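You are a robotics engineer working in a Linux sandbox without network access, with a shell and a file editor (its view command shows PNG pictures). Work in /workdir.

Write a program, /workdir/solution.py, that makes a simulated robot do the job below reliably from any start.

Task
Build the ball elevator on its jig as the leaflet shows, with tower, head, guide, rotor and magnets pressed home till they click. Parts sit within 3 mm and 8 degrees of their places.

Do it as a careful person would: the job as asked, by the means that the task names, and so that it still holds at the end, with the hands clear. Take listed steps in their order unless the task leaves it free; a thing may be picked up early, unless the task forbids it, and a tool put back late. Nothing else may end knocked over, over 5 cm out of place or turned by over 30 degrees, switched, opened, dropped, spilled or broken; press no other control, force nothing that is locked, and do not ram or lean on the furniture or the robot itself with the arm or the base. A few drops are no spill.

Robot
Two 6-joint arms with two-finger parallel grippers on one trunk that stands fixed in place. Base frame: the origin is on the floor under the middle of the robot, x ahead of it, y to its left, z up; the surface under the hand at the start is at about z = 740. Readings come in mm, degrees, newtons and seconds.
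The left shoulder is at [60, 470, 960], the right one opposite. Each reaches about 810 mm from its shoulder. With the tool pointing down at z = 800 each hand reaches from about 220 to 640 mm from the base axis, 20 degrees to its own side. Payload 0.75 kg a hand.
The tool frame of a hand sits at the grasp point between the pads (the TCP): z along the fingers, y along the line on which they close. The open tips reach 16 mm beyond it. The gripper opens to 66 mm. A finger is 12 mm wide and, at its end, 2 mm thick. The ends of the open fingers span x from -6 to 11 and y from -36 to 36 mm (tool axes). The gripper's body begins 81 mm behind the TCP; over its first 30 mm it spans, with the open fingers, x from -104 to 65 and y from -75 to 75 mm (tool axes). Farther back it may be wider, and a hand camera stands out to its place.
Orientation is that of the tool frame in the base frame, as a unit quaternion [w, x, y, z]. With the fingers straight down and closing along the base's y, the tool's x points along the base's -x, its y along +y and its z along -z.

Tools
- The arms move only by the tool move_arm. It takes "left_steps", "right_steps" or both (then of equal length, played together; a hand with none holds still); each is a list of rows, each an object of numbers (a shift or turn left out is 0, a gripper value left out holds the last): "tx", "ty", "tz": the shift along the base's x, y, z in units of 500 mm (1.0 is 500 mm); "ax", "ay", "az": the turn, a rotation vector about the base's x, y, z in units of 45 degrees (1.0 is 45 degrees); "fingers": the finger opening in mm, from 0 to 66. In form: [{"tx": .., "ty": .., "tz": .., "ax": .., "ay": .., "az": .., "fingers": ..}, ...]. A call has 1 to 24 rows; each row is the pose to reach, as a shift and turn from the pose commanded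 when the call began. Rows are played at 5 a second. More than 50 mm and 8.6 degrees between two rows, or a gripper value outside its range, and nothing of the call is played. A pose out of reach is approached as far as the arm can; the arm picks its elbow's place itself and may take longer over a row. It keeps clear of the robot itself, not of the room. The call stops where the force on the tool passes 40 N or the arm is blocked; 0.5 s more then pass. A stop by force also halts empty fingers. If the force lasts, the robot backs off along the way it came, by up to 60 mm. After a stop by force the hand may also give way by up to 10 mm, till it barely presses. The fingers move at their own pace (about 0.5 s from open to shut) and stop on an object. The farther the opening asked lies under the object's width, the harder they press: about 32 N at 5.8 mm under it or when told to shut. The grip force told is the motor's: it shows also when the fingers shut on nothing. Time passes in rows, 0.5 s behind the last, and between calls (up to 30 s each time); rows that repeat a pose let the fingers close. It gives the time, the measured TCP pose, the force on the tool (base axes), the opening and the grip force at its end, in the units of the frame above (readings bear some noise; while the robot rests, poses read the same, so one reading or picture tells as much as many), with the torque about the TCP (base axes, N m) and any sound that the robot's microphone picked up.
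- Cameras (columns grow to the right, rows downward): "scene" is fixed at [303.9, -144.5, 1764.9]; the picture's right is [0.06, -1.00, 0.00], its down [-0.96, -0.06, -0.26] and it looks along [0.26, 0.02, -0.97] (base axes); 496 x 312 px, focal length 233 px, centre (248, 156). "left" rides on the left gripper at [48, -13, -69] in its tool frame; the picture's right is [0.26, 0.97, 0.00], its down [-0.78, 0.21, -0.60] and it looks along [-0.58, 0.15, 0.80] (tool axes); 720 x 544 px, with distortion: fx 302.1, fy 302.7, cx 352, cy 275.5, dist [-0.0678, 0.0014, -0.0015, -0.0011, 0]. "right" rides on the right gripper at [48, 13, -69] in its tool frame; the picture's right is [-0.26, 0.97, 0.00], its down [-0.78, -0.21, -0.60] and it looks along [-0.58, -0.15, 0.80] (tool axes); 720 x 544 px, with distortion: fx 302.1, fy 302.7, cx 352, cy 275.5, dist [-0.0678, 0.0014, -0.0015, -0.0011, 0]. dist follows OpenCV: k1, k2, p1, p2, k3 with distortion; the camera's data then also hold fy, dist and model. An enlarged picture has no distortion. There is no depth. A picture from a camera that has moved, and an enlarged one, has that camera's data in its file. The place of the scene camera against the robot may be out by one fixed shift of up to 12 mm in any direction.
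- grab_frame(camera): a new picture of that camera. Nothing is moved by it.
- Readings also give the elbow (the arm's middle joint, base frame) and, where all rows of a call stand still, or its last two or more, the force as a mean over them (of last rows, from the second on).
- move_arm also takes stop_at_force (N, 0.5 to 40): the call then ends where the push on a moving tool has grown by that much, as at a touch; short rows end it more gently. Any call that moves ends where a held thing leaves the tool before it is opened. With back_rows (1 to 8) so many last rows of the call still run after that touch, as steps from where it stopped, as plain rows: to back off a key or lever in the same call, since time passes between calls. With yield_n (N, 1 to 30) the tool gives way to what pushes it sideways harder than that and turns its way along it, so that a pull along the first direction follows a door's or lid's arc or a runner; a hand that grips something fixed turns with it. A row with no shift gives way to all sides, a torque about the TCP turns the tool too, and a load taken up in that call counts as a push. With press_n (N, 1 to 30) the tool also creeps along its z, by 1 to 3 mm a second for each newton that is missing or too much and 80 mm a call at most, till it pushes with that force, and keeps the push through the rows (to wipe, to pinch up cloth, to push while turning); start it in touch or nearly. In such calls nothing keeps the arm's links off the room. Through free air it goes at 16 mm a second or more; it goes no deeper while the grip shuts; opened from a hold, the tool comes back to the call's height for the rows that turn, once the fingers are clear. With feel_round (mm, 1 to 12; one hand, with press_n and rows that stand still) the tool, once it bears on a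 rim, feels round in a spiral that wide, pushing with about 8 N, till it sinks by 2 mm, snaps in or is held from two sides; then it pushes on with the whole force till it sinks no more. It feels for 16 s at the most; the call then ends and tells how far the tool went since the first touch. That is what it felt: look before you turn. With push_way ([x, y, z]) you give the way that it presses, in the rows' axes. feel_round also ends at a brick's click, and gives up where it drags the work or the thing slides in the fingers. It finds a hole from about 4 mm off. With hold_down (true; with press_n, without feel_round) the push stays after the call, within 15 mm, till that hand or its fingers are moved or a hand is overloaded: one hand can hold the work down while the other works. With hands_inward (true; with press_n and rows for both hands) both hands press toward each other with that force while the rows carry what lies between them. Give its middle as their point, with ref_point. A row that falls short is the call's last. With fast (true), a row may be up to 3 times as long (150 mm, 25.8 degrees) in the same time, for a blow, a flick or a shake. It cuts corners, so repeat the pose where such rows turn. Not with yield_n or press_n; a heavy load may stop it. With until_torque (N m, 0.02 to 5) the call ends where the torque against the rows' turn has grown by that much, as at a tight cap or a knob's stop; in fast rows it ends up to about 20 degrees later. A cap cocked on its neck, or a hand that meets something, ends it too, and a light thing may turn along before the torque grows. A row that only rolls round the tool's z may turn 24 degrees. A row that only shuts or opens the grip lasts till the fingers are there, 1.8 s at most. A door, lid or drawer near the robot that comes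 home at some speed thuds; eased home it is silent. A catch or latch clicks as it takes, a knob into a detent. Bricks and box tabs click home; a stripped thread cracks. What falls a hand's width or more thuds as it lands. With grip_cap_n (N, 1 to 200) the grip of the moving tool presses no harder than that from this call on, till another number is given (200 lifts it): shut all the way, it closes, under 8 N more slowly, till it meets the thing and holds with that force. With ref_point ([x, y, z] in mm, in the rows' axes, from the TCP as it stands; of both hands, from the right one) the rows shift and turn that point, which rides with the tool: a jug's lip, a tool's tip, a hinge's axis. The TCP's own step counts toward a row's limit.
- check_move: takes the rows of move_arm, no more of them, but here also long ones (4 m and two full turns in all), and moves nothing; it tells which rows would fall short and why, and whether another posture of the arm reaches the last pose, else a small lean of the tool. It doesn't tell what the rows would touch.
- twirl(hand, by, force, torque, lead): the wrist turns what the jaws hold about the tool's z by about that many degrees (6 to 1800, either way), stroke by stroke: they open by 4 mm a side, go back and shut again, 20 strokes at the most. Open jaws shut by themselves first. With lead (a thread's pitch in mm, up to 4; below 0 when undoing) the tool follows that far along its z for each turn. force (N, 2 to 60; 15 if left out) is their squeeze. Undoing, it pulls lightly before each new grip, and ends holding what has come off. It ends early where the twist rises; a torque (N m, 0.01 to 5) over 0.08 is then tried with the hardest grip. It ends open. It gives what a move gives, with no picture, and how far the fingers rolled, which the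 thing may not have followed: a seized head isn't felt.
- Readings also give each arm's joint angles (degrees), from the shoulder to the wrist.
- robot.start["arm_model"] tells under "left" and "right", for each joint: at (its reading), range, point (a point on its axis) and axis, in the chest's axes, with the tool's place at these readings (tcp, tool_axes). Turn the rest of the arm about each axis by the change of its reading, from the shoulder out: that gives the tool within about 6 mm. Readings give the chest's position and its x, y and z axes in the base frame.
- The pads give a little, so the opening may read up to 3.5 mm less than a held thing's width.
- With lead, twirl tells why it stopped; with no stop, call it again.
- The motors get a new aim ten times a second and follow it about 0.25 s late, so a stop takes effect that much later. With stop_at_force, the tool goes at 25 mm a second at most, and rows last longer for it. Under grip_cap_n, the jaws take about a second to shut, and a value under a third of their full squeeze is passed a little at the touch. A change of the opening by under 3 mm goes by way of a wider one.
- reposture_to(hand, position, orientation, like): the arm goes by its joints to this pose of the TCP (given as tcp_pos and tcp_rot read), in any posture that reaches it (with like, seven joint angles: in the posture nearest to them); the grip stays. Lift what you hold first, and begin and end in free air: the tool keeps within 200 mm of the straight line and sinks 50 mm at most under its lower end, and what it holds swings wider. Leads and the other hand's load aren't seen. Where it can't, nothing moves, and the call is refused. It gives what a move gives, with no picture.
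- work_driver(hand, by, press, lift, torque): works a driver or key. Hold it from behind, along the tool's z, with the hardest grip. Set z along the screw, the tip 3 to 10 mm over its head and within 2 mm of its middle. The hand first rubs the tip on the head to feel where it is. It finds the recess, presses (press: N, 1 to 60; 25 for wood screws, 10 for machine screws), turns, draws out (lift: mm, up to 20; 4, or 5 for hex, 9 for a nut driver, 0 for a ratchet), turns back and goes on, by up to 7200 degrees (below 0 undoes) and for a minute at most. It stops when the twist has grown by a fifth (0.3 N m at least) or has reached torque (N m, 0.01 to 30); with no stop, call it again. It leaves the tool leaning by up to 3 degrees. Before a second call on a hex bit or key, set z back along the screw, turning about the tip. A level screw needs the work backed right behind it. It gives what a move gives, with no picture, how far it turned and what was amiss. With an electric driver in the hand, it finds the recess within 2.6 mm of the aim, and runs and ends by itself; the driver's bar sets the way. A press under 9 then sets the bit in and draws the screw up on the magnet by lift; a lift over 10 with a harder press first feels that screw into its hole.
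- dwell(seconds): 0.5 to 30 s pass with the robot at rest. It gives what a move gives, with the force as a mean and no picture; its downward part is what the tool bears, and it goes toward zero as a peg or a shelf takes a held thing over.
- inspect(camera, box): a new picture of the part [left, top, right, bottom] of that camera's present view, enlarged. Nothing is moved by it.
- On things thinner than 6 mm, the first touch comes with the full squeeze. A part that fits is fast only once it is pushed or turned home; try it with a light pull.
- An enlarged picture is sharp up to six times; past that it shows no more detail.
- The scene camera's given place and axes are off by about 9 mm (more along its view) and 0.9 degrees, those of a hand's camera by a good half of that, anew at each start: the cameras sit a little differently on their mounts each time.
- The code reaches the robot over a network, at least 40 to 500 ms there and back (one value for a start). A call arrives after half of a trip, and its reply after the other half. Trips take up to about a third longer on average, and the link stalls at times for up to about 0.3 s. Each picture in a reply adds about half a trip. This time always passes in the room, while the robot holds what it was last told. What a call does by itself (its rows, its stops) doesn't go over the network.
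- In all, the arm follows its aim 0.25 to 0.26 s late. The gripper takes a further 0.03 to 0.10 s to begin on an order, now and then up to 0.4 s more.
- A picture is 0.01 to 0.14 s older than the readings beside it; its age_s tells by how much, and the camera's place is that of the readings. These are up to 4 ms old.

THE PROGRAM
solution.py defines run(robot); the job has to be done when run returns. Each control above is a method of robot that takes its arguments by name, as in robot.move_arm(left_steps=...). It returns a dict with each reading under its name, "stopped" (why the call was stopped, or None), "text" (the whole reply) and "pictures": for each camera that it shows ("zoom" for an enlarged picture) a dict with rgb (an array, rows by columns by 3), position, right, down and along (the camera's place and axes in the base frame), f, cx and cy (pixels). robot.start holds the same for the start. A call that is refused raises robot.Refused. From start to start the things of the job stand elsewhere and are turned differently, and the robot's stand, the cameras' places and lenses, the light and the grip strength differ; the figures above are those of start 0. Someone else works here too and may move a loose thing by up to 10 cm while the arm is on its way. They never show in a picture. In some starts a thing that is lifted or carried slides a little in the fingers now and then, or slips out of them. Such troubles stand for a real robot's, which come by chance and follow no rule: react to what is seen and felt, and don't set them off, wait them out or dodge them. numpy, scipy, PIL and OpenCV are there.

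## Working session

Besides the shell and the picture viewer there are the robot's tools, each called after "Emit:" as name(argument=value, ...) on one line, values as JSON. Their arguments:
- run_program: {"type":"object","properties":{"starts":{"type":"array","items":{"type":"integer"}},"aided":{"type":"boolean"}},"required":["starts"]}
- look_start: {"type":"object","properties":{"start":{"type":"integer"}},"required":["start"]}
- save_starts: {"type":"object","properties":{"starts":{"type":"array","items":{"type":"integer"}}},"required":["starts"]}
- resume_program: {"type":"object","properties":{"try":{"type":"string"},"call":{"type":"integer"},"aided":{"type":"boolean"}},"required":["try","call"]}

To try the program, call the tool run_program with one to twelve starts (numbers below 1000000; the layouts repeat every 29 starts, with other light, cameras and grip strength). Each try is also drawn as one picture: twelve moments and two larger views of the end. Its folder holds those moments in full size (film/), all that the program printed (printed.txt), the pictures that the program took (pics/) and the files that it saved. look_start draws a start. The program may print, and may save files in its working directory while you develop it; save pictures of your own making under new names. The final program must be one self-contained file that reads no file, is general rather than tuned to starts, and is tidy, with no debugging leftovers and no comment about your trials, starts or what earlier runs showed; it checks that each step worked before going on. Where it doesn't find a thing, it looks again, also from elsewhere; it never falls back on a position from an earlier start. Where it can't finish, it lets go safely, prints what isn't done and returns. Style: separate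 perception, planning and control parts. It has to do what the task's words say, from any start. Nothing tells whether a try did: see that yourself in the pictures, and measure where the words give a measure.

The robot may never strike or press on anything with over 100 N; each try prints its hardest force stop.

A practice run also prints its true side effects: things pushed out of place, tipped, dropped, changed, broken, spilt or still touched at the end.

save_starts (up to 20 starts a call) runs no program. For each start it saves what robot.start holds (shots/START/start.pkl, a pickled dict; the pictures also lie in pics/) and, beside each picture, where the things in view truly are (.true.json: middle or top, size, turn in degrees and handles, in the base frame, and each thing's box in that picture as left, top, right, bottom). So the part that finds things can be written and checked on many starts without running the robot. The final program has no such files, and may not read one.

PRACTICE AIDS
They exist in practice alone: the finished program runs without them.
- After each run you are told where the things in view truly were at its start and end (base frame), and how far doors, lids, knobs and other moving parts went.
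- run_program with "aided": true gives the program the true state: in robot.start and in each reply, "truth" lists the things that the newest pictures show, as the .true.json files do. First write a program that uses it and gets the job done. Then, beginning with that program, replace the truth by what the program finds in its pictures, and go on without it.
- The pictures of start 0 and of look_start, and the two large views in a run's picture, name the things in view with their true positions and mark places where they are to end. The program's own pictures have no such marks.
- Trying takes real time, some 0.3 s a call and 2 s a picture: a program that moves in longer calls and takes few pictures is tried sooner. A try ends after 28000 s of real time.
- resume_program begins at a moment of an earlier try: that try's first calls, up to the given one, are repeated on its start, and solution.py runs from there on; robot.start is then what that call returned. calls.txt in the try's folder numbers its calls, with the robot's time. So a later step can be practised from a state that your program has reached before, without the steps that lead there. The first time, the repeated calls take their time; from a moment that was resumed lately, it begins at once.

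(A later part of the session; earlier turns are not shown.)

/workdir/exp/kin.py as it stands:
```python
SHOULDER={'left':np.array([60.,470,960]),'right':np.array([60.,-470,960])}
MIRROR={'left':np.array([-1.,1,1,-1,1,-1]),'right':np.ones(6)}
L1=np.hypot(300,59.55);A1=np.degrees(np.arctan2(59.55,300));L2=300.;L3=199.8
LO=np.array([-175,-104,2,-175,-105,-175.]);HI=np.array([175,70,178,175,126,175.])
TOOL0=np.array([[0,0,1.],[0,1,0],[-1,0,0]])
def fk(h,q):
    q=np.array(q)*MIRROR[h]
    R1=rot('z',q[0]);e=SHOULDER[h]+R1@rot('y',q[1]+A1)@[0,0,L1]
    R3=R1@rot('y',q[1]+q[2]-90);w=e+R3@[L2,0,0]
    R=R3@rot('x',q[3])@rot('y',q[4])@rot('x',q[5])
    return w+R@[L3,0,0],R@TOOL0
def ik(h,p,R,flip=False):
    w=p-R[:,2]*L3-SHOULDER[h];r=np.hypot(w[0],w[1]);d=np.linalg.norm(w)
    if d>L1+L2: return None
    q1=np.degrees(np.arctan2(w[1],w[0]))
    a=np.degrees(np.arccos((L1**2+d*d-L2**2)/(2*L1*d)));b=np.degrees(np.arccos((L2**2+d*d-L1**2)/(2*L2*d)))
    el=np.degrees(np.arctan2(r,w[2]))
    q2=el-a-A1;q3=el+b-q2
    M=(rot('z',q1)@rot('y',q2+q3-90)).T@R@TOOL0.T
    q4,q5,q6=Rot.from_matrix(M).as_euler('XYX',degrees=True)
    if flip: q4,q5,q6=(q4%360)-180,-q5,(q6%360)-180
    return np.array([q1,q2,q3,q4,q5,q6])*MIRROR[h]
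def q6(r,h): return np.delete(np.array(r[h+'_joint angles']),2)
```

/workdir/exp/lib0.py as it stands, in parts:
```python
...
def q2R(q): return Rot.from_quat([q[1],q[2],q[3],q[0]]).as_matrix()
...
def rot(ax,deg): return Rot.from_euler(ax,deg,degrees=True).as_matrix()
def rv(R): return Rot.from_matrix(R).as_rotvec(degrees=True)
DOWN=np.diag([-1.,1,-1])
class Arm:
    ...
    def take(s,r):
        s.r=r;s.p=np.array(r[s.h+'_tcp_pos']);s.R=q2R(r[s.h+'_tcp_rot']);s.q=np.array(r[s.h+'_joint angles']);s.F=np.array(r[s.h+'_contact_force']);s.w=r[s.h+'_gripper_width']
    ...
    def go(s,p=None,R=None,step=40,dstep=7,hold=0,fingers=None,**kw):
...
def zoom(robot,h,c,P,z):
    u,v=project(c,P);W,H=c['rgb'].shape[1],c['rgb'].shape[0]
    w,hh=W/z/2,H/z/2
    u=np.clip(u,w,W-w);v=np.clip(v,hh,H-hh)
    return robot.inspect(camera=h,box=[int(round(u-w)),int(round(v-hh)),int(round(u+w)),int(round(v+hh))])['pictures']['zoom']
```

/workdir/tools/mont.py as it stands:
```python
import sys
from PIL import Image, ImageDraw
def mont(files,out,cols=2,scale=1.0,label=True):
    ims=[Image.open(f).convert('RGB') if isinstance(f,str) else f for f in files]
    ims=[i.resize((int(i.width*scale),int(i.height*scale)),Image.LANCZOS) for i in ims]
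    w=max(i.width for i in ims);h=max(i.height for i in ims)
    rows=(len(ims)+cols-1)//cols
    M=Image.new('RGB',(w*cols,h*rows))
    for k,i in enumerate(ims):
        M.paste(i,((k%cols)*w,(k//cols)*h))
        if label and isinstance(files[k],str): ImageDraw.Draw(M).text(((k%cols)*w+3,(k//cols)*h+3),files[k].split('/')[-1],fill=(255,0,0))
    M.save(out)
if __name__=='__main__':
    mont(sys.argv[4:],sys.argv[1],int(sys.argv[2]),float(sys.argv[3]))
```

```bash
cd /workdir; f=$(ls -d runs/* | tail -1); awk 'NR<8 || NR%3==0' $f/printed.txt | sed 's/dq2.*F/F/' | cut -c1-200; tail -1 $f/printed.txt
```

```text
[ 284.45   57.35 1048.35] [284.6, 57.3, 1048.3]
[ 423.8  -356.01 1024.57] [424.0, -356.1, 1024.6]
go 2.0 p [ 417.5 -206.   900.1] e [-2.5 -6.   0.1] dq [-0.29 -0.77  1.22 -0.32 -0.09  0.06] F [-5.39, -3.63, -0.53] [-0.09, 0.11, 0.0]
dwell 3.6 p [ 417.9 -205.6  900.3] e [-2.1 -5.6  0.3] dq [-0.29 -0.78  1.2  -0.3  -0.21  0.05] F [-4.95, -4.1, 0.14] [-0.04, 0.14, -0.02]
dwell 6.2 p [ 418.1 -204.9  900.7] e [-1.9 -4.9  0.7] dq [-0.2  -0.77  1.1  -0.37 -0.21  0.05] F [-4.14, -3.32, 0.19] [-0.06, 0.1, 0.02]
dwell 9.8 p [ 418.7 -204.4  901.1] e [-1.3 -4.4  1.1] dq [-0.17 -0.72  0.93 -0.45 -0.19  0.12] F [-3.26, -2.48, 0.33] [-0.05, 0.11, -0.01]
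ax0 1 11.0 p [ 418.9 -204.2  901.2] e [-2.1 -4.2  1.2] dq [-0.09 -0.82  1.07 -0.45 -0.23  0.2 ] F [-3.62, -2.91, 0.05] [0.02, 0.0, 0.04]
ax0 3 13.4 p [ 420.7 -203.   901. ] e [-2.3 -3.   1. ] dq [ 0.01 -0.75  1.   -0.35 -0.3   0.26] F [-5.98, -4.74, -1.03] [0.08, -0.15, 0.03]
ax0 6 17.0 p [ 422.4 -201.8  900.7] e [-3.6 -1.8  0.7] dq [ 0.23 -0.79  1.14 -0.35 -0.39  0.47] F [-4.89, -3.04, -0.84] [0.1, -0.06, 0.01]
ax0 9 20.6 p [ 424.4 -201.4  900.4] e [-4.6 -1.4  0.4] dq [ 0.34 -0.87  1.34 -0.35 -0.51  0.7 ] F [-5.71, -3.87, -0.99] [0.08, -0.1, -0.03]
ax0 12 24.1 p [ 427.3 -201.7  900.1] e [-4.7 -1.7  0.1] dq [ 0.35 -0.96  1.55 -0.42 -0.73  0.84] F [-6.05, -4.28, -0.59] [0.07, -0.13, -0.02]
ax0 9 27.7 p [ 427.8 -201.5  900.3] e [-1.2 -1.5  0.3] dq [ 0.11 -0.44  0.66 -0.42 -0.36  0.61] F [-0.22, -0.42, 1.02] [-0.01, 0.03, 0.0]
ax0 6 31.3 p [ 425.8 -201.4  899. ] e [-0.2 -1.4 -1. ] dq [ 0.02 -0.04  0.26 -0.37 -0.12  0.39] F [3.74, 2.44, 1.51] [-0.09, 0.12, 0.03]
ax0 3 34.9 p [ 423.  -201.6  896.1] e [ 0.  -1.6 -3.9] dq [-0.02  0.44  0.09 -0.35 -0.    0.34] F [4.37, 3.12, 0.94] [-0.09, 0.12, 0.03]
ax0 0 38.5 p [ 419.4 -201.8  893.5] e [-0.6 -1.8 -6.5] dq [ 0.02  0.73  0.17 -0.39 -0.04  0.29] F [5.49, 3.58, 0.32] [-0.09, 0.14, -0.01]
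ax0 -3 42.1 p [ 416.  -201.6  890.7] e [-1.  -1.6 -9.3] dq [ 0.09  1.11  0.14 -0.44 -0.07  0.49] F [5.94, 4.15, -0.08] [-0.06, 0.13, 0.01]
ax0 -6 45.7 p [ 412.4 -202.6  889. ] e [ -1.6  -2.6 -11. ] dq [ 0.06  1.25  0.28 -0.48 -0.03  0.48] F [6.72, 4.41, -0.42] [-0.08, 0.12, 0.02]
ax0 -9 49.3 p [ 409.9 -202.2  889.9] e [ -1.1  -2.2 -10.1] dq [ 0.06  1.3   0.02 -0.47  0.18  0.48] F [6.55, 4.6, -0.28] [-0.1, 0.13, -0.01]
ax0 -12 52.9 p [ 407.4 -202.1  890.9] e [-0.6 -2.1 -9.1] dq [ 0.02  1.2  -0.03 -0.45  0.16  0.43] F [6.21, 4.51, -0.13] [-0.09, 0.09, 0.01]
ax0 -9 56.5 p [ 407.4 -202.   891.3] e [-3.6 -2.  -8.7] dq [ 0.27  0.77  0.59 -0.45 -0.02  0.67] F [1.26, 0.77, -1.43] [-0.01, 0.0, 0.0]
ax0 -6 60.1 p [ 408.6 -202.   892.6] e [-5.4 -2.  -7.4] dq [ 0.39  0.22  1.2  -0.4  -0.4   0.89] F [-2.93, -1.73, -1.9] [-0.02, -0.01, -0.01]
ax0 -3 63.7 p [ 412.4 -201.8  896.1] e [-4.6 -1.8 -3.9] dq [ 0.32 -0.22  1.17 -0.34 -0.41  0.79] F [-4.14, -3.5, -2.13] [0.11, -0.14, -0.02]
ax0 0 67.3 p [ 415.6 -201.3  899.1] e [-4.4 -1.3 -0.9] dq [ 0.36 -0.62  1.19 -0.37 -0.45  0.85] F [-4.61, -3.01, -0.76] [0.08, -0.12, -0.04]
ax1 3 70.9 p [ 417.4 -200.1  900.5] e [-2.6 -3.1  0.5] dq [ 0.06 -0.82  1.22 -0.42 -0.54  0.56] F [-5.8, -3.89, -1.42] [0.12, -0.13, 0.01]
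ax1 6 74.5 p [ 418.  -197.3  900.9] e [-2.  -3.3  0.9] dq [-0.   -0.79  1.09 -0.42 -0.44  0.38] F [-5.67, -5.11, -1.18] [0.1, -0.13, 0.0]
ax1 9 78.1 p [ 419.1 -194.7  901. ] e [-0.9 -3.7  1. ] dq [-0.13 -0.68  0.91 -0.42 -0.36  0.26] F [-5.62, -5.1, -0.76] [0.12, -0.17, -0.02]
ax1 12 81.6 p [ 418.6 -191.9  900.8] e [-1.4 -3.9  0.8] dq [-0.11 -0.77  1.09 -0.42 -0.45  0.28] F [-5.64, -4.89, -1.17] [0.1, -0.11, 0.01]
ax1 9 85.2 p [ 418.6 -191.2  900.6] e [-1.4 -0.2  0.6] dq [ 0.26 -0.34  0.44 -0.42 -0.22  0.65] F [0.68, 1.1, 1.55] [-0.04, 0.04, 0.0]
ax1 6 88.8 p [ 418.7 -193.8  899.3] e [-1.3  0.2 -0.7] dq [ 0.27 -0.04  0.21 -0.37 -0.05  0.75] F [3.31, 3.1, 1.49] [-0.08, 0.09, -0.01]
ax1 3 92.4 p [ 418.5 -196.   897.2] e [-1.5  1.  -2.8] dq [ 0.35  0.33  0.04 -0.32 -0.    0.81] F [3.36, 3.65, 1.54] [-0.11, 0.11, 0.0]
ax1 0 96.0 p [ 417.6 -199.4  894.5] e [-2.4  0.6 -5.5] dq [ 0.4   0.56  0.24 -0.36 -0.1   0.88] F [4.71, 4.02, 0.53] [-0.08, 0.11, -0.04]
ax1 -3 99.6 p [ 417.9 -203.1  892.3] e [-2.1 -0.1 -7.7] dq [ 0.35  0.83  0.25 -0.49 -0.17  0.78] F [5.35, 4.56, 0.22] [-0.08, 0.09, -0.03]
ax1 -6 103.2 p [ 417.2 -205.8  890.8] e [-2.8  0.2 -9.2] dq [ 0.39  1.09  0.15 -0.37  0.02  0.77] F [5.72, 4.94, -0.23] [-0.11, 0.11, -0.02]
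ax1 -9 106.8 p [ 417.3 -209.   889.5] e [ -2.7   0.  -10.5] dq [ 0.33  1.24  0.19 -0.31 -0.08  0.69] F [5.86, 4.83, -0.45] [-0.13, 0.12, 0.0]
ax1 -12 110.4 p [ 417.5 -211.9  890.1] e [-2.5  0.1 -9.9] dq [ 0.33  1.23  0.08 -0.32  0.03  0.69] F [6.56, 4.99, -0.43] [-0.1, 0.16, -0.01]
ax1 -9 114.0 p [ 417.5 -212.   890.5] e [-2.5 -3.  -9.5] dq [ 0.04  0.83  0.65 -0.39 -0.22  0.42] F [1.29, 0.51, -1.74] [-0.04, 0.04, 0.02]
ax1 -6 117.6 p [ 416.2 -209.8  891.4] e [-3.8 -3.8 -8.6] dq [ 0.08  0.43  1.1  -0.46 -0.36  0.5 ] F [-1.42, -1.67, -2.43] [0.07, -0.1, 0.02]
ax1 -3 121.2 p [ 416.  -207.1  893.1] e [-4.  -4.1 -6.9] dq [ 0.05  0.04  1.37 -0.4  -0.56  0.44] F [-3.59, -3.04, -2.13] [0.05, -0.11, 0.0]
ax1 0 124.8 p [ 417.5 -202.9  896.8] e [-2.5 -2.9 -3.2] dq [ 0.03 -0.2   0.99 -0.32 -0.42  0.27] F [-4.89, -3.59, -1.65] [0.11, -0.13, 0.02]
ax2 3 128.4 p [ 417.2 -202.6  898. ] e [-2.8 -2.6 -5. ] dq [ 0.09  0.01  1.01 -0.34 -0.5   0.34] F [-3.42, -2.28, -1.78] [0.08, -0.13, 0.04]
ax2 6 131.9 p [ 416.4 -202.8  898.9] e [-3.6 -2.8 -7.1] dq [ 0.15  0.22  1.11 -0.39 -0.48  0.41] F [-3.67, -3.0, -2.48] [0.08, -0.12, 0.02]
ax2 9 135.5 p [ 415.9 -203.1  900.4] e [-4.1 -3.1 -8.6] dq [ 0.18  0.42  1.1  -0.44 -0.35  0.46] F [-2.44, -1.8, -2.58] [0.08, -0.14, 0.03]
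ax2 12 139.1 p [ 415.8 -203.1  902.7] e [-4.2 -3.1 -9.3] dq [ 0.2   0.54  1.05 -0.46 -0.26  0.48] F [-2.42, -1.52, -2.82] [0.08, -0.14, 0.0]
ax2 9 142.7 p [ 416.8 -202.5  903.6] e [-3.2 -2.5 -5.4] dq [ 0.16  0.28  0.66 -0.41  0.07  0.43] F [0.66, -0.14, -0.76] [-0.09, 0.1, -0.02]
ax2 6 146.3 p [ 418.2 -201.5  903.9] e [-1.8 -1.5 -2.1] dq [ 0.13  0.06  0.34 -0.34  0.13  0.37] F [0.4, 0.08, 0.6] [-0.09, 0.13, -0.01]
ax2 3 149.9 p [ 418.9 -200.7  903.5] e [-1.1 -0.7  0.5] dq [ 0.21 -0.15  0.14 -0.47  0.19  0.49] F [2.03, 0.96, 1.49] [-0.09, 0.16, 0.01]
ax2 0 153.5 p [ 419.7 -200.1  901.5] e [-0.3 -0.1  1.5] dq [ 0.19 -0.25  0.09 -0.42  0.02  0.46] F [2.36, 1.56, 2.11] [-0.1, 0.11, -0.02]
ax2 -3 157.1 p [ 419.2 -200.7  900.1] e [-0.8 -0.7  3.1] dq [ 0.16 -0.5   0.17 -0.42  0.2   0.44] F [1.04, 1.07, 1.78] [-0.1, 0.15, -0.04]
ax2 -6 160.7 p [ 419.7 -200.4  898.3] e [-0.3 -0.4  4.3] dq [ 0.14 -0.68  0.22 -0.38  0.01  0.4 ] F [1.64, 1.56, 2.42] [-0.08, 0.16, -0.01]
ax2 -9 164.3 p [ 420.  -200.6  894.9] e [ 0.  -0.6  3.9] dq [ 0.09 -0.64  0.23 -0.38 -0.05  0.36] F [-0.34, -0.12, 2.24] [-0.12, 0.12, 0.0]
ax2 -12 167.9 p [ 419.9 -200.3  892.6] e [-0.1 -0.3  4.6] dq [ 0.12 -0.78  0.31 -0.35 -0.15  0.38] F [1.61, 0.92, 2.56] [-0.11, 0.15, 0.0]
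ax2 -9 171.5 p [ 419.2 -200.8  891.8] e [-0.8 -0.8  0.8] dq [ 0.14 -0.44  0.55 -0.4  -0.41  0.42] F [-0.81, -1.12, 0.53] [0.08, -0.08, 0.04]
ax2 -6 175.1 p [ 417.6 -201.9  891.7] e [-2.4 -1.9 -2.3] dq [ 0.18 -0.25  0.89 -0.47 -0.45  0.49] F [-2.68, -2.04, -0.97] [0.09, -0.13, 0.02]
ax2 -3 178.7 p [ 416.9 -202.4  893. ] e [-3.1 -2.4 -4. ] dq [ 0.14 -0.07  0.94 -0.35 -0.35  0.39] F [-4.41, -3.21, -2.09] [0.08, -0.12, 0.01]
ax2 0 182.3 p [ 416.8 -202.5  894.2] e [-3.2 -2.5 -5.8] dq [ 0.14  0.14  0.98 -0.37 -0.43  0.4 ] F [-3.02, -2.42, -1.81] [0.12, -0.11, 0.02]
102.52090430259705
```

Emit:
save_starts(starts=[10,11,12,13,14,15,16,17,18])

```text
shots/10: start.pkl, pics/000_scene.true.json, pics/000_right.true.json, pics/000_left.true.json
shots/11: start.pkl, pics/000_scene.true.json, pics/000_right.true.json, pics/000_left.true.json
shots/12: start.pkl, pics/000_scene.true.json, pics/000_right.true.json, pics/000_left.true.json
shots/13: start.pkl, pics/000_scene.true.json, pics/000_right.true.json, pics/000_left.true.json
shots/14: start.pkl, pics/000_scene.true.json, pics/000_right.true.json, pics/000_left.true.json
shots/15: start.pkl, pics/000_scene.true.json, pics/000_right.true.json, pics/000_left.true.json
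shots/16: start.pkl, pics/000_scene.true.json, pics/000_right.true.json, pics/000_left.true.json
shots/17: start.pkl, pics/000_scene.true.json, pics/000_right.true.json, pics/000_left.true.json
shots/18: start.pkl, pics/000_scene.true.json, pics/000_right.true.json, pics/000_left.true.json
```

```bash
cd /workdir
cat > tools/truth.py <<'E'
import json
def truth(s):
    seen=[]
    for c in ['scene','left','right']:
        for t in json.load(open(f'/workdir/shots/{s}/pics/000_{c}.true.json'))['things']:
            if not any(t['name']==u['name'] and t['centre']==u['centre'] for u in seen): seen.append(t)
    return seen
E
python3 - <<'E'
import sys; sys.path.insert(0,'tools')
from truth import *
names=set(t['name'] for s in range(19) for t in truth(s));print(names)
for n in ['elevator jig','elevator foot','motor cover','gear motor','elevator tower','chute head','curved ball guide','three-armed rotor','rod magnet','ball elevator leaflet']:
    print(n, ' '.join(f"{s}:({t['centre'][0]:.0f},{t['centre'][1]:.0f},{t['centre'][2]-740:.0f}|{t['yaw']:.0f},{t['tilt']})" for s in range(10,19) for t in truth(s) if t['name']==n))
from mont import *
mont([Image.open(f'shots/{s}/pics/000_scene.png').crop((70,20,430,290)) for s in range(1,19)],'tmp/a.png',5,1.1)
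E
```

```text
{'rod magnet', 'elevator parts tray', 'motor cover', 'gear motor', 'elevator tower', 'curved ball guide', 'elevator jig', 'three-armed rotor', 'elevator foot', 'ball elevator leaflet', 'rotor parts tray', 'chute head'}
elevator jig 10:(468,-75,7|-153,0) 11:(539,-13,7|-78,0) 12:(610,-78,7|-95,0) 13:(367,-54,7|29,0) 14:(454,-145,7|9,0) 15:(464,20,7|-100,0) 16:(475,-5,7|-90,0) 17:(475,-5,7|-90,0) 18:(326,-190,7|-53,0)
elevator foot 10:(434,-292,11|-57,0) 11:(371,-214,11|-101,0) 12:(317,-112,7|-52,0) 13:(406,-275,11|5,0) 14:(370,-506,7|139,0) 15:(410,-288,11|-109,0) 16:(621,-74,7|179,0) 17:(397,-247,11|16,0) 18:(510,-220,7|-87,0)
motor cover 10:(342,-405,5|84,90) 11:(487,-356,7|90,94) 12:(496,-346,9|-25,90) 13:(352,-179,7|-90,77) 14:(638,-401,5|-30,90) 15:(283,-120,5|83,90) 16:(389,-16,5|-9,90) 17:(308,-2,5|-29,90) 18:(523,-374,9|-122,90)
gear motor 10:(537,-287,12|-31,90) 11:(487,-237,12|-31,90) 12:(534,-294,12|-23,90) 13:(487,-287,12|-30,90) 14:(487,-337,12|-30,90) 15:(487,-237,12|-31,90) 16:(487,-237,12|-30,90) 17:(477,-231,12|-30,90) 18:(487,-437,12|-30,90)
elevator tower 10:(610,-395,36|-132,2) 11:(335,-94,36|-106,0) 12:(449,-83,36|169,0) 13:(362,-436,36|-92,0) 14:(571,-165,36|83,0) 15:(480,-389,36|-148,0) 16:(351,-404,36|-88,0) 17:(596,-357,36|-55,0) 18:(283,-368,36|-15,0)
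chute head 10:(635,-72,32|-31,0) 11:(328,-20,32|36,0) 12:(433,40,32|-166,0) 13:(437,-450,32|56,0) 14:(613,144,32|-62,0) 15:(291,-23,32|119,0) 16:(405,-212,36|-125,0) 17:(584,109,32|-171,0) 18:(390,-590,32|170,0)
curved ball guide 10:(543,396,13|-84,49) 11:(397,323,14|149,33) 12:(608,320,15|-89,90) 13:(638,-87,13|-79,53) 14:(423,108,13|156,20) 15:(526,203,15|-94,26) 16:(393,217,13|136,20) 17:(291,109,13|140,53) 18:(627,-95,13|-172,49)
three-armed rotor 10:(474,233,15|-52,0) 11:(368,221,15|-51,0) 12:(432,241,15|-104,0) 13:(384,163,15|164,0) 14:(381,220,15|118,0) 15:(366,182,15|53,0) 16:(619,142,11|158,0) 17:(431,345,15|3,0) 18:(400,41,15|-65,0)
rod magnet 10:(655,242,7|136,0) 10:(669,283,7|-72,0) 10:(338,169,7|-141,0) 11:(459,97,7|-3,0) 11:(514,126,5|-3,90) 11:(575,171,7|59,0) 12:(607,185,7|-145,0) 12:(444,160,11|122,0) 12:(408,154,11|41,0) 13:(636,187,7|-63,0) 13:(534,64,7|70,0) 13:(511,-69,7|33,0) 14:(583,270,7|-37,0) 14:(363,-58,7|-8,0) 14:(332,-68,7|-82,0) 15:(350,54,7|17,0) 15:(718,414,7|-168,0) 16:(316,270,7|-12,0) 16:(637,296,7|-39,0) 16:(491,370,7|87,0) 17:(575,194,7|169,0) 17:(688,290,7|123,0) 17:(567,41,7|-83,0) 18:(502,210,7|176,0) 18:(462,121,11|-37,0) 18:(643,-327,7|-113,0)
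ball elevator leaflet 
```

View /workdir/tmp/a.png

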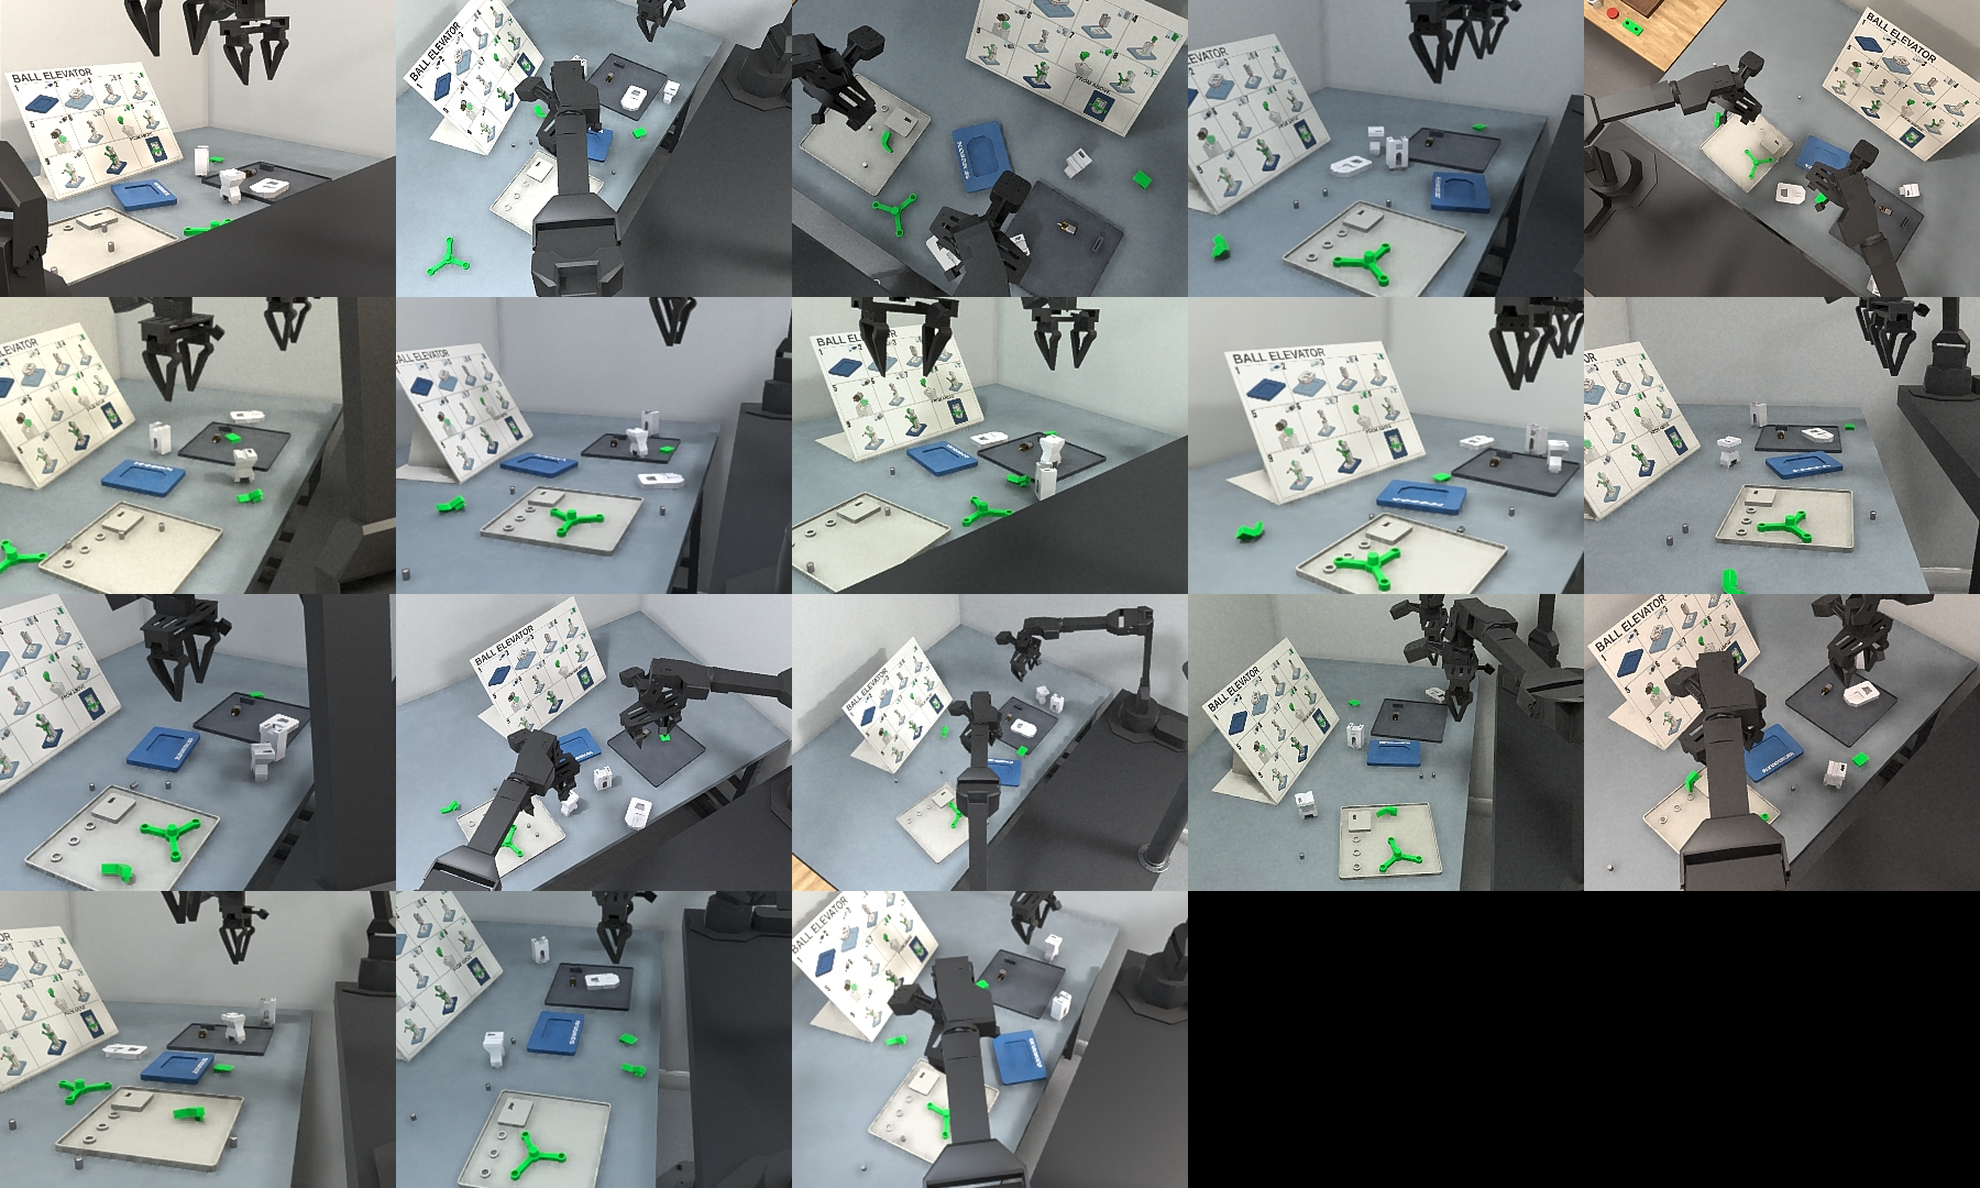

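```bash
cd /workdir; cat > exp/view.py <<'E'
CAMP={'left':np.array([48,-13,-69.]),'right':np.array([48,13,-69.])}
def unit(v): v=np.array(v,float); return v/np.linalg.norm(v)
def frame(a,b):
    a=unit(a);b=unit(b-a*(a@b));return np.stack([a,b,np.cross(a,b)],1)
BODY=np.array([[x,y,z] for x in(-125,70) for y in(-75,75) for z in(-75,-160)]+[[0,40,18],[0,-40,18],[0,0,-200]],float)
def gojoint(a,q,hold=2,fingers=None):
    q0=ik(a.h,a.cp,a.cR,flip=q6(a.r,a.h)[4]<0)
    n=2
    while True:
        ps=[fk(a.h,q0+(q-q0)*i/n) for i in range(n+1)]
        if all(np.linalg.norm(u[0]-v[0])<40 and np.linalg.norm(rv(u[1]@v[1].T))<8 for u,v in zip(ps,ps[1:])): break
        n+=1
    ps=ps[1:]+[ps[-1]]*hold
    while ps:
        ch,ps=ps[:20],ps[20:]
        rows=[dict(zip(['tx','ty','tz','ax','ay','az'],map(float,np.r_[(p-a.cp)/500,rv(R@a.cR.T)/45]))) for p,R in ch]
        if fingers is not None: rows[0]['fingers']=fingers
        r=a.robot.move_arm(**{a.h+'_steps':rows});a.take(r);a.cp,a.cR=ch[-1]
        if r['stopped']: print('STOP',r['stopped']); raise SystemExit
def viewq(h,P,az,el,D,qnow,leaf):
    d=-np.array([np.cos(np.radians(az))*np.cos(np.radians(el)),np.sin(np.radians(az))*np.cos(np.radians(el)),np.sin(np.radians(el))])
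    aim=unit(np.array([0,0,50.])-CAMP[h]);best=None
    for roll in range(0,360,15):
        R=frame(d,np.array([0.01,0.013,1]))@rot('x',roll)@frame(aim,np.array([1.,0,0])).T
        p=P-d*D-R@CAMP[h];q=ik(h,p,R)
        if q is None or (q<LO+8).any() or (q>HI-8).any() or q[4]<15 or q[2]<25: continue
        B=p+BODY@R.T
        if B[:,2].min()<835 or B[:,0].min()<200: continue
        n=rot('z',leaf['yaw']+90)[:,0]
        if ((B-leaf['centre'])@n+96-(np.minimum(B[:,2],1005)-740)*0.65>-25)[B[:,2]<1040].any(): continue
        c=np.abs(q-qnow).max()
        if best is None or c<best[0]: best=(c,q)
    return best and best[1]
E
cat > exp/e3.py <<'E'
def run(robot):
    A={h:Arm(robot,h) for h in('left','right')}
    L,Rr=A['left'],A['right']
    leaf=dict(centre=np.array([827,-137,873.]),yaw=-74)
    out=[]
    Rr.go([380,-230,960],rot('z',70)@rot('y',-60)@DOWN,hold=2)
    for w in (66,20):
      for yaw in ((-180,-135,-90,-45,0,45,90) if w==66 else (90,0,-90)):
        L.go([400,60,880],rot('z',yaw)@DOWN,hold=3,fingers=w)
        Rr.take(L.r)
        c=robot.grab_frame(camera='right')['pictures']['right']
        out.append(('body',L.r,zoom(robot,'right',c,L.p+[0,0,95],1.9)))
        out.append(('tips',L.r,zoom(robot,'right',c,L.p+[0,0,20],6)))
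      out.append(('own',L.r,robot.grab_frame(camera='left')['pictures']['left']))
    L.go(hold=3,fingers=0)
    out.append(('tips',L.r,zoom(robot,'right',c,L.p+[0,0,20],6)))
    out.append(('own',L.r,robot.grab_frame(camera='left')['pictures']['left']))
    pickle.dump(out,open('grip.pkl','wb'))
E
cat exp/lib0.py exp/kin.py exp/view.py exp/e3.py > solution.py
```

```text
(no output)
```

Emit:
run_program(starts=[0], aided=true)

```text
start 0: the program ran to its end; ended at 43 s after 47 calls; force stops 0; side effects: none; picture: runs/007_start0/film.png
truly, at the start (base frame, mm): elevator jig middle [367.0, -129.0, 747.0], turned -178.0 degrees; elevator foot middle [606.0, -90.0, 747.0], turned 22.0 degrees; motor cover middle [577.0, -295.0, 745.0], turned 143.0 degrees; gear motor middle [487.0, -337.0, 752.0], turned -30.0 degrees; elevator tower middle [284.0, -400.0, 776.0], turned 149.0 degrees; chute head middle [281.0, -320.0, 772.0], turned -33.0 degrees; curved ball guide middle [601.0, -178.0, 753.0], turned -7.0 degrees; three-armed rotor middle [413.0, 140.0, 755.0], turned 66.0 degrees; rod magnet middle [582.0, 15.0, 747.0], turned 10.0 degrees; rod magnet middle [660.0, 130.0, 747.0], turned 33.0 degrees; elevator parts tray middle [435.0, -340.0, 749.0], turned -90.0 degrees; rotor parts tray middle [433.0, 97.0, 746.0], turned -81.0 degrees
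truly, at the end (base frame, mm): elevator jig middle [367.0, -129.0, 747.0], turned -178.0 degrees; elevator foot middle [606.0, -90.0, 747.0], turned 22.0 degrees; motor cover middle [577.0, -295.0, 745.0], turned 143.0 degrees; gear motor middle [487.0, -337.0, 752.0], turned -30.0 degrees; elevator tower middle [284.0, -400.0, 776.0], turned 149.0 degrees; chute head middle [281.0, -320.0, 772.0], turned -33.0 degrees; curved ball guide middle [601.0, -178.0, 753.0], turned -7.0 degrees; three-armed rotor middle [413.0, 140.0, 755.0], turned 66.0 degrees; rod magnet middle [458.0, 316.0, 747.0], turned -51.0 degrees; rod magnet middle [582.0, 15.0, 747.0], turned 10.0 degrees; rod magnet middle [660.0, 130.0, 747.0], turned 33.0 degrees; rotor parts tray middle [433.0, 97.0, 746.0], turned -81.0 degrees; elevator parts tray middle [435.0, -340.0, 749.0], turned -90.0 degrees
```

```bash
cd /workdir; f=$(ls -d runs/* | tail -1); ls $f; python3 - <<E
import sys,pickle; sys.path.insert(0,'tools')
from mont import *
o=pickle.load(open('$f/grip.pkl','rb'))
b=[Image.fromarray(x[2]['rgb']).rotate(180) for x in o if x[0]=='body']
t=[Image.fromarray(x[2]['rgb']).rotate(180) for x in o if x[0]=='tips']
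w=[Image.fromarray(x[2]['rgb']) for x in o if x[0]=='own']
mont([b[0],b[2],b[6],t[0],t[2],t[5],t[9],t[10],w[1]],'tmp/a.png',3,0.9)
E
df -h /workdir | tail -1
```

```text
calls.txt
film
film.png
grip.pkl
pics
printed.txt
solution.py
/dev/vda        252G  1.5G   80G   2% /
```

View /workdir/tmp/a.png

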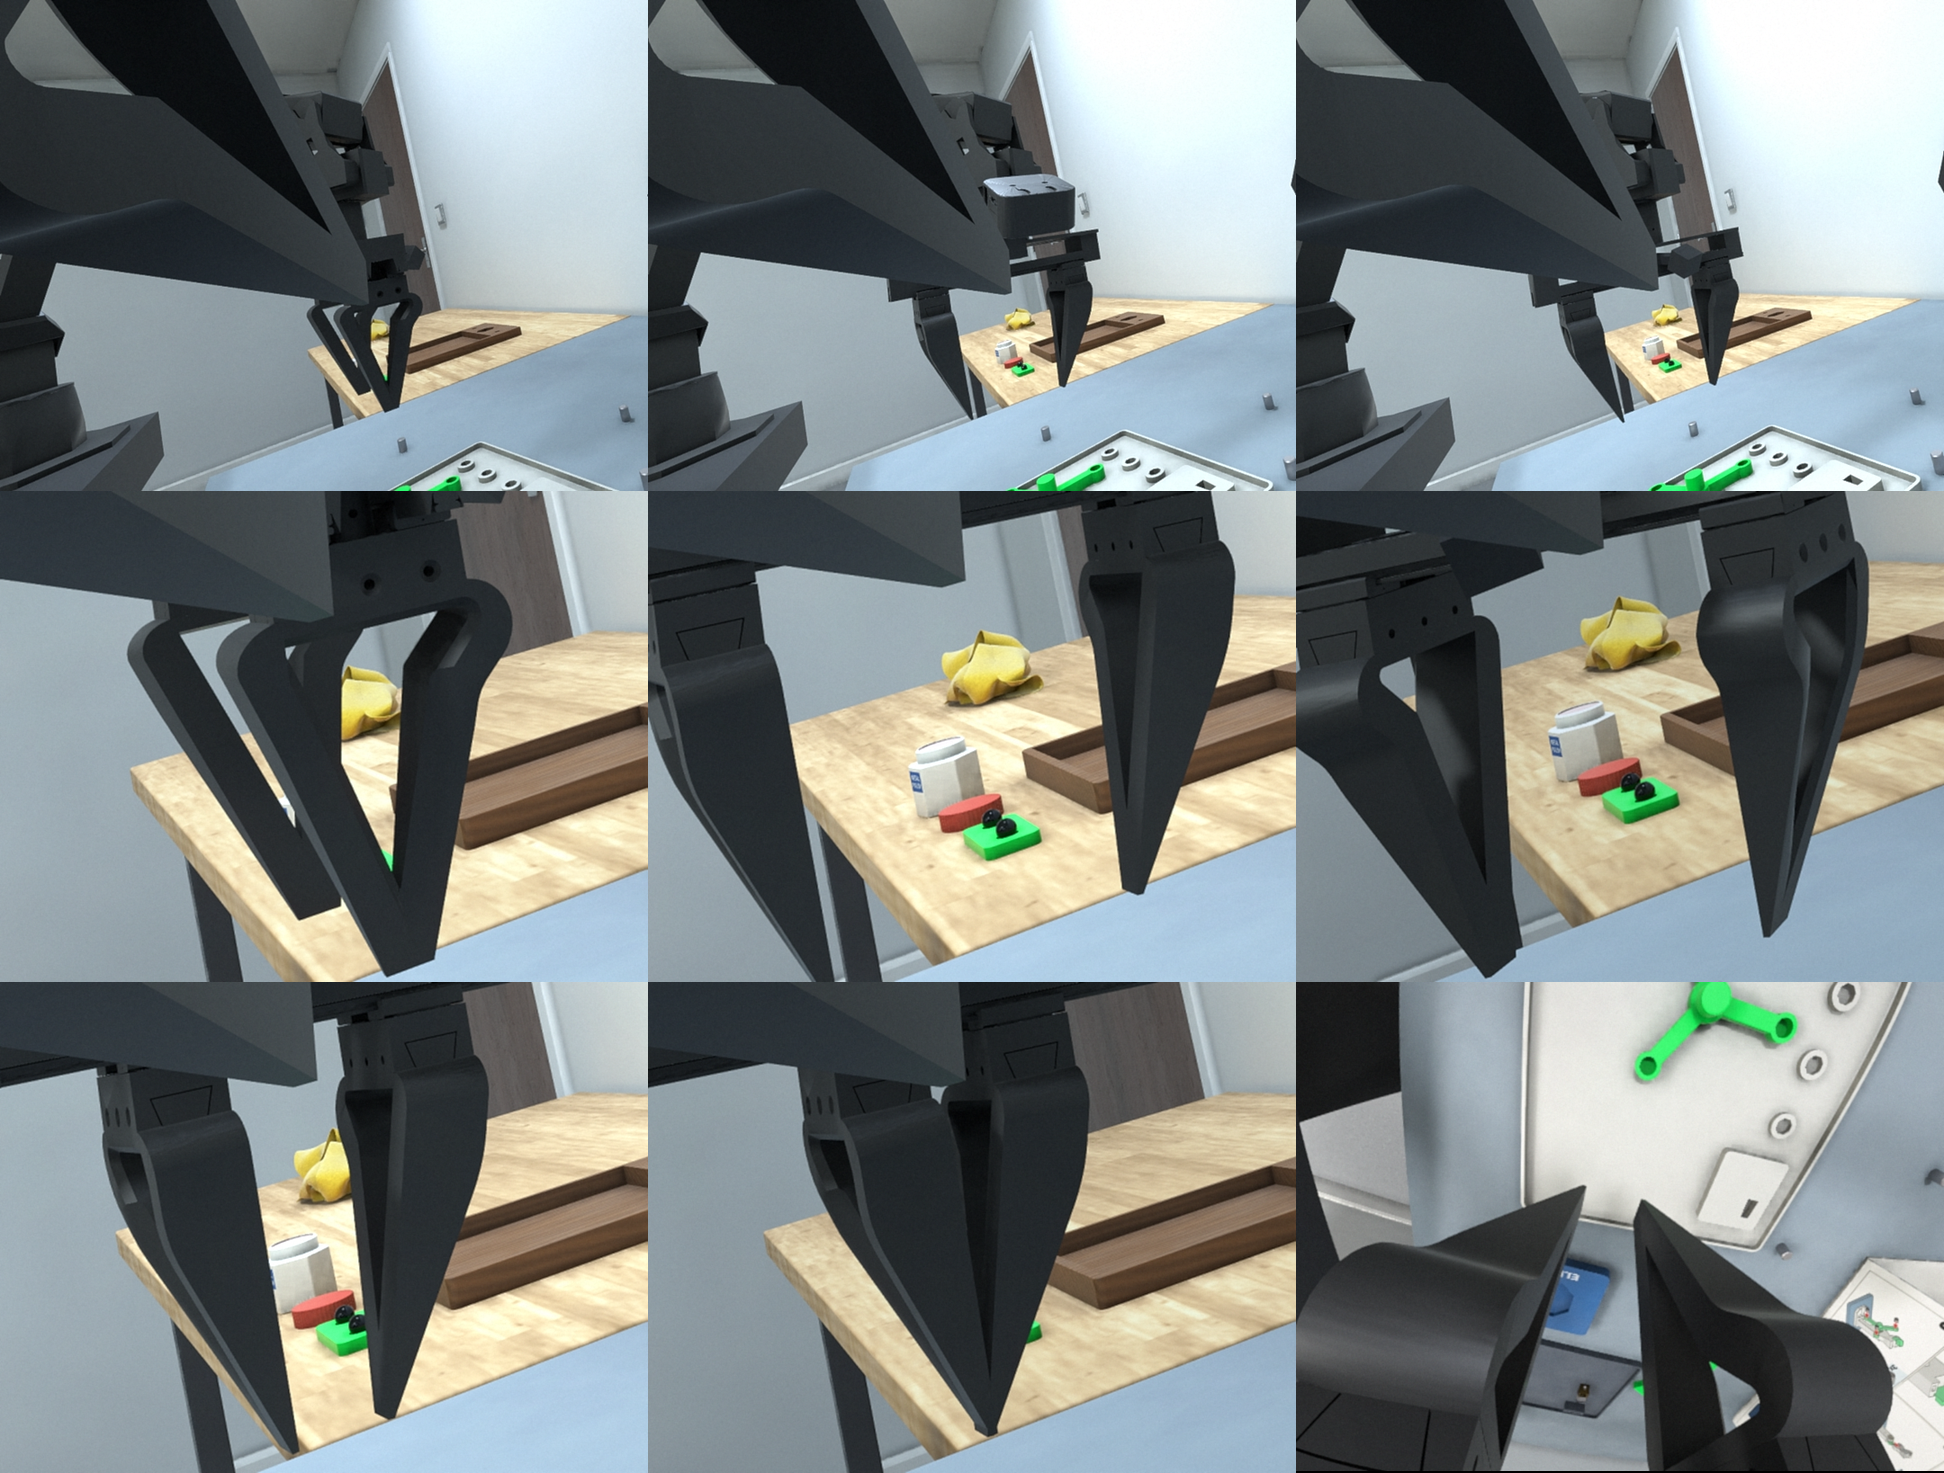

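```bash
cd /workdir; cat > exp/e4.py <<'E'
def run(robot):
    t0=time.time()
    A={h:Arm(robot,h) for h in('left','right')}
    T=list(robot.start['truth'])
    HOME=np.array([5,-25,110,0,70,0.])
    for h in A:
        gojoint(A[h],np.array([35,-15,95,0,60,0.]))
        T+=robot.grab_frame(camera=h)['truth']
        gojoint(A[h],HOME)
        T+=robot.grab_frame(camera=h)['truth']
    D={t['name']:t for t in T}
    leaf=D.get('ball elevator leaflet',dict(centre=[750,-60,873.],yaw=-90))
    jig=D['elevator jig']['centre'][0]
    want={523:['elevator jig','elevator tower','curved ball guide','three-armed rotor','gear motor'],
          544:['elevator foot','chute head','motor cover','curved ball guide','rod magnet'],
          460:['curved ball guide','elevator foot','motor cover','rotor parts tray','elevator parts tray'],
          568:['motor cover','chute head','curved ball guide','elevator tower']}[int(jig)]
    out=[]
    for n in want:
        t=D[n];P=np.array(t['centre']);h='left' if P[1]>0 else 'right';a=A[h]
        rad=np.linalg.norm(t['size'])/2
        Dist=max(200,rad*2.3)
        for az,el in [(0,85),(90,65),(270,65)]+[(az,38) for az in range(0,360,45)]:
            q=None
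            for e in (el,el+12,el+24):
                if q is None: q=viewq(h,P,az,e,Dist,q6(a.r,h),leaf)
            if q is None: continue
            q0=q6(a.r,h)
            if min((fk(h,q0+(q-q0)*f)[0]+BODY@fk(h,q0+(q-q0)*f)[1].T)[:,2].min() for f in np.linspace(0,1,12))<830 or np.abs(q-q0).max()>60:
                up=np.array([0,-20,0,0,0,0]);gojoint(a,q0+up,0);gojoint(a,q+up,0)
            gojoint(a,q,4)
            c=dict(robot.start['pictures'][h]);R0=q2R(robot.start[h+'_tcp_rot'])
            for k in('right','down','along'): c[k]=a.R@R0.T@c[k]
            c['position']=a.p+a.R@CAMP[h]
            out.append((n,h,t,a.r,zoom(robot,h,c,P,min(6,272/302*Dist/(rad+16)))))
        gojoint(a,q6(a.r,h)+[0,-20,0,0,0,0],0);gojoint(a,HOME,0)
    pickle.dump(out,open('views.pkl','wb'))
    print(len(out),'leaf' ,leaf['centre'],time.time()-t0,time.process_time())
E
cat exp/lib0.py exp/kin.py exp/view.py exp/e4.py > solution.py; (sleep 40; ps aux --sort=-%cpu | head -8 | cut -c1-150 > tmp/ps.txt) > /dev/null 2>&1 &
```

```text
(no output)
```

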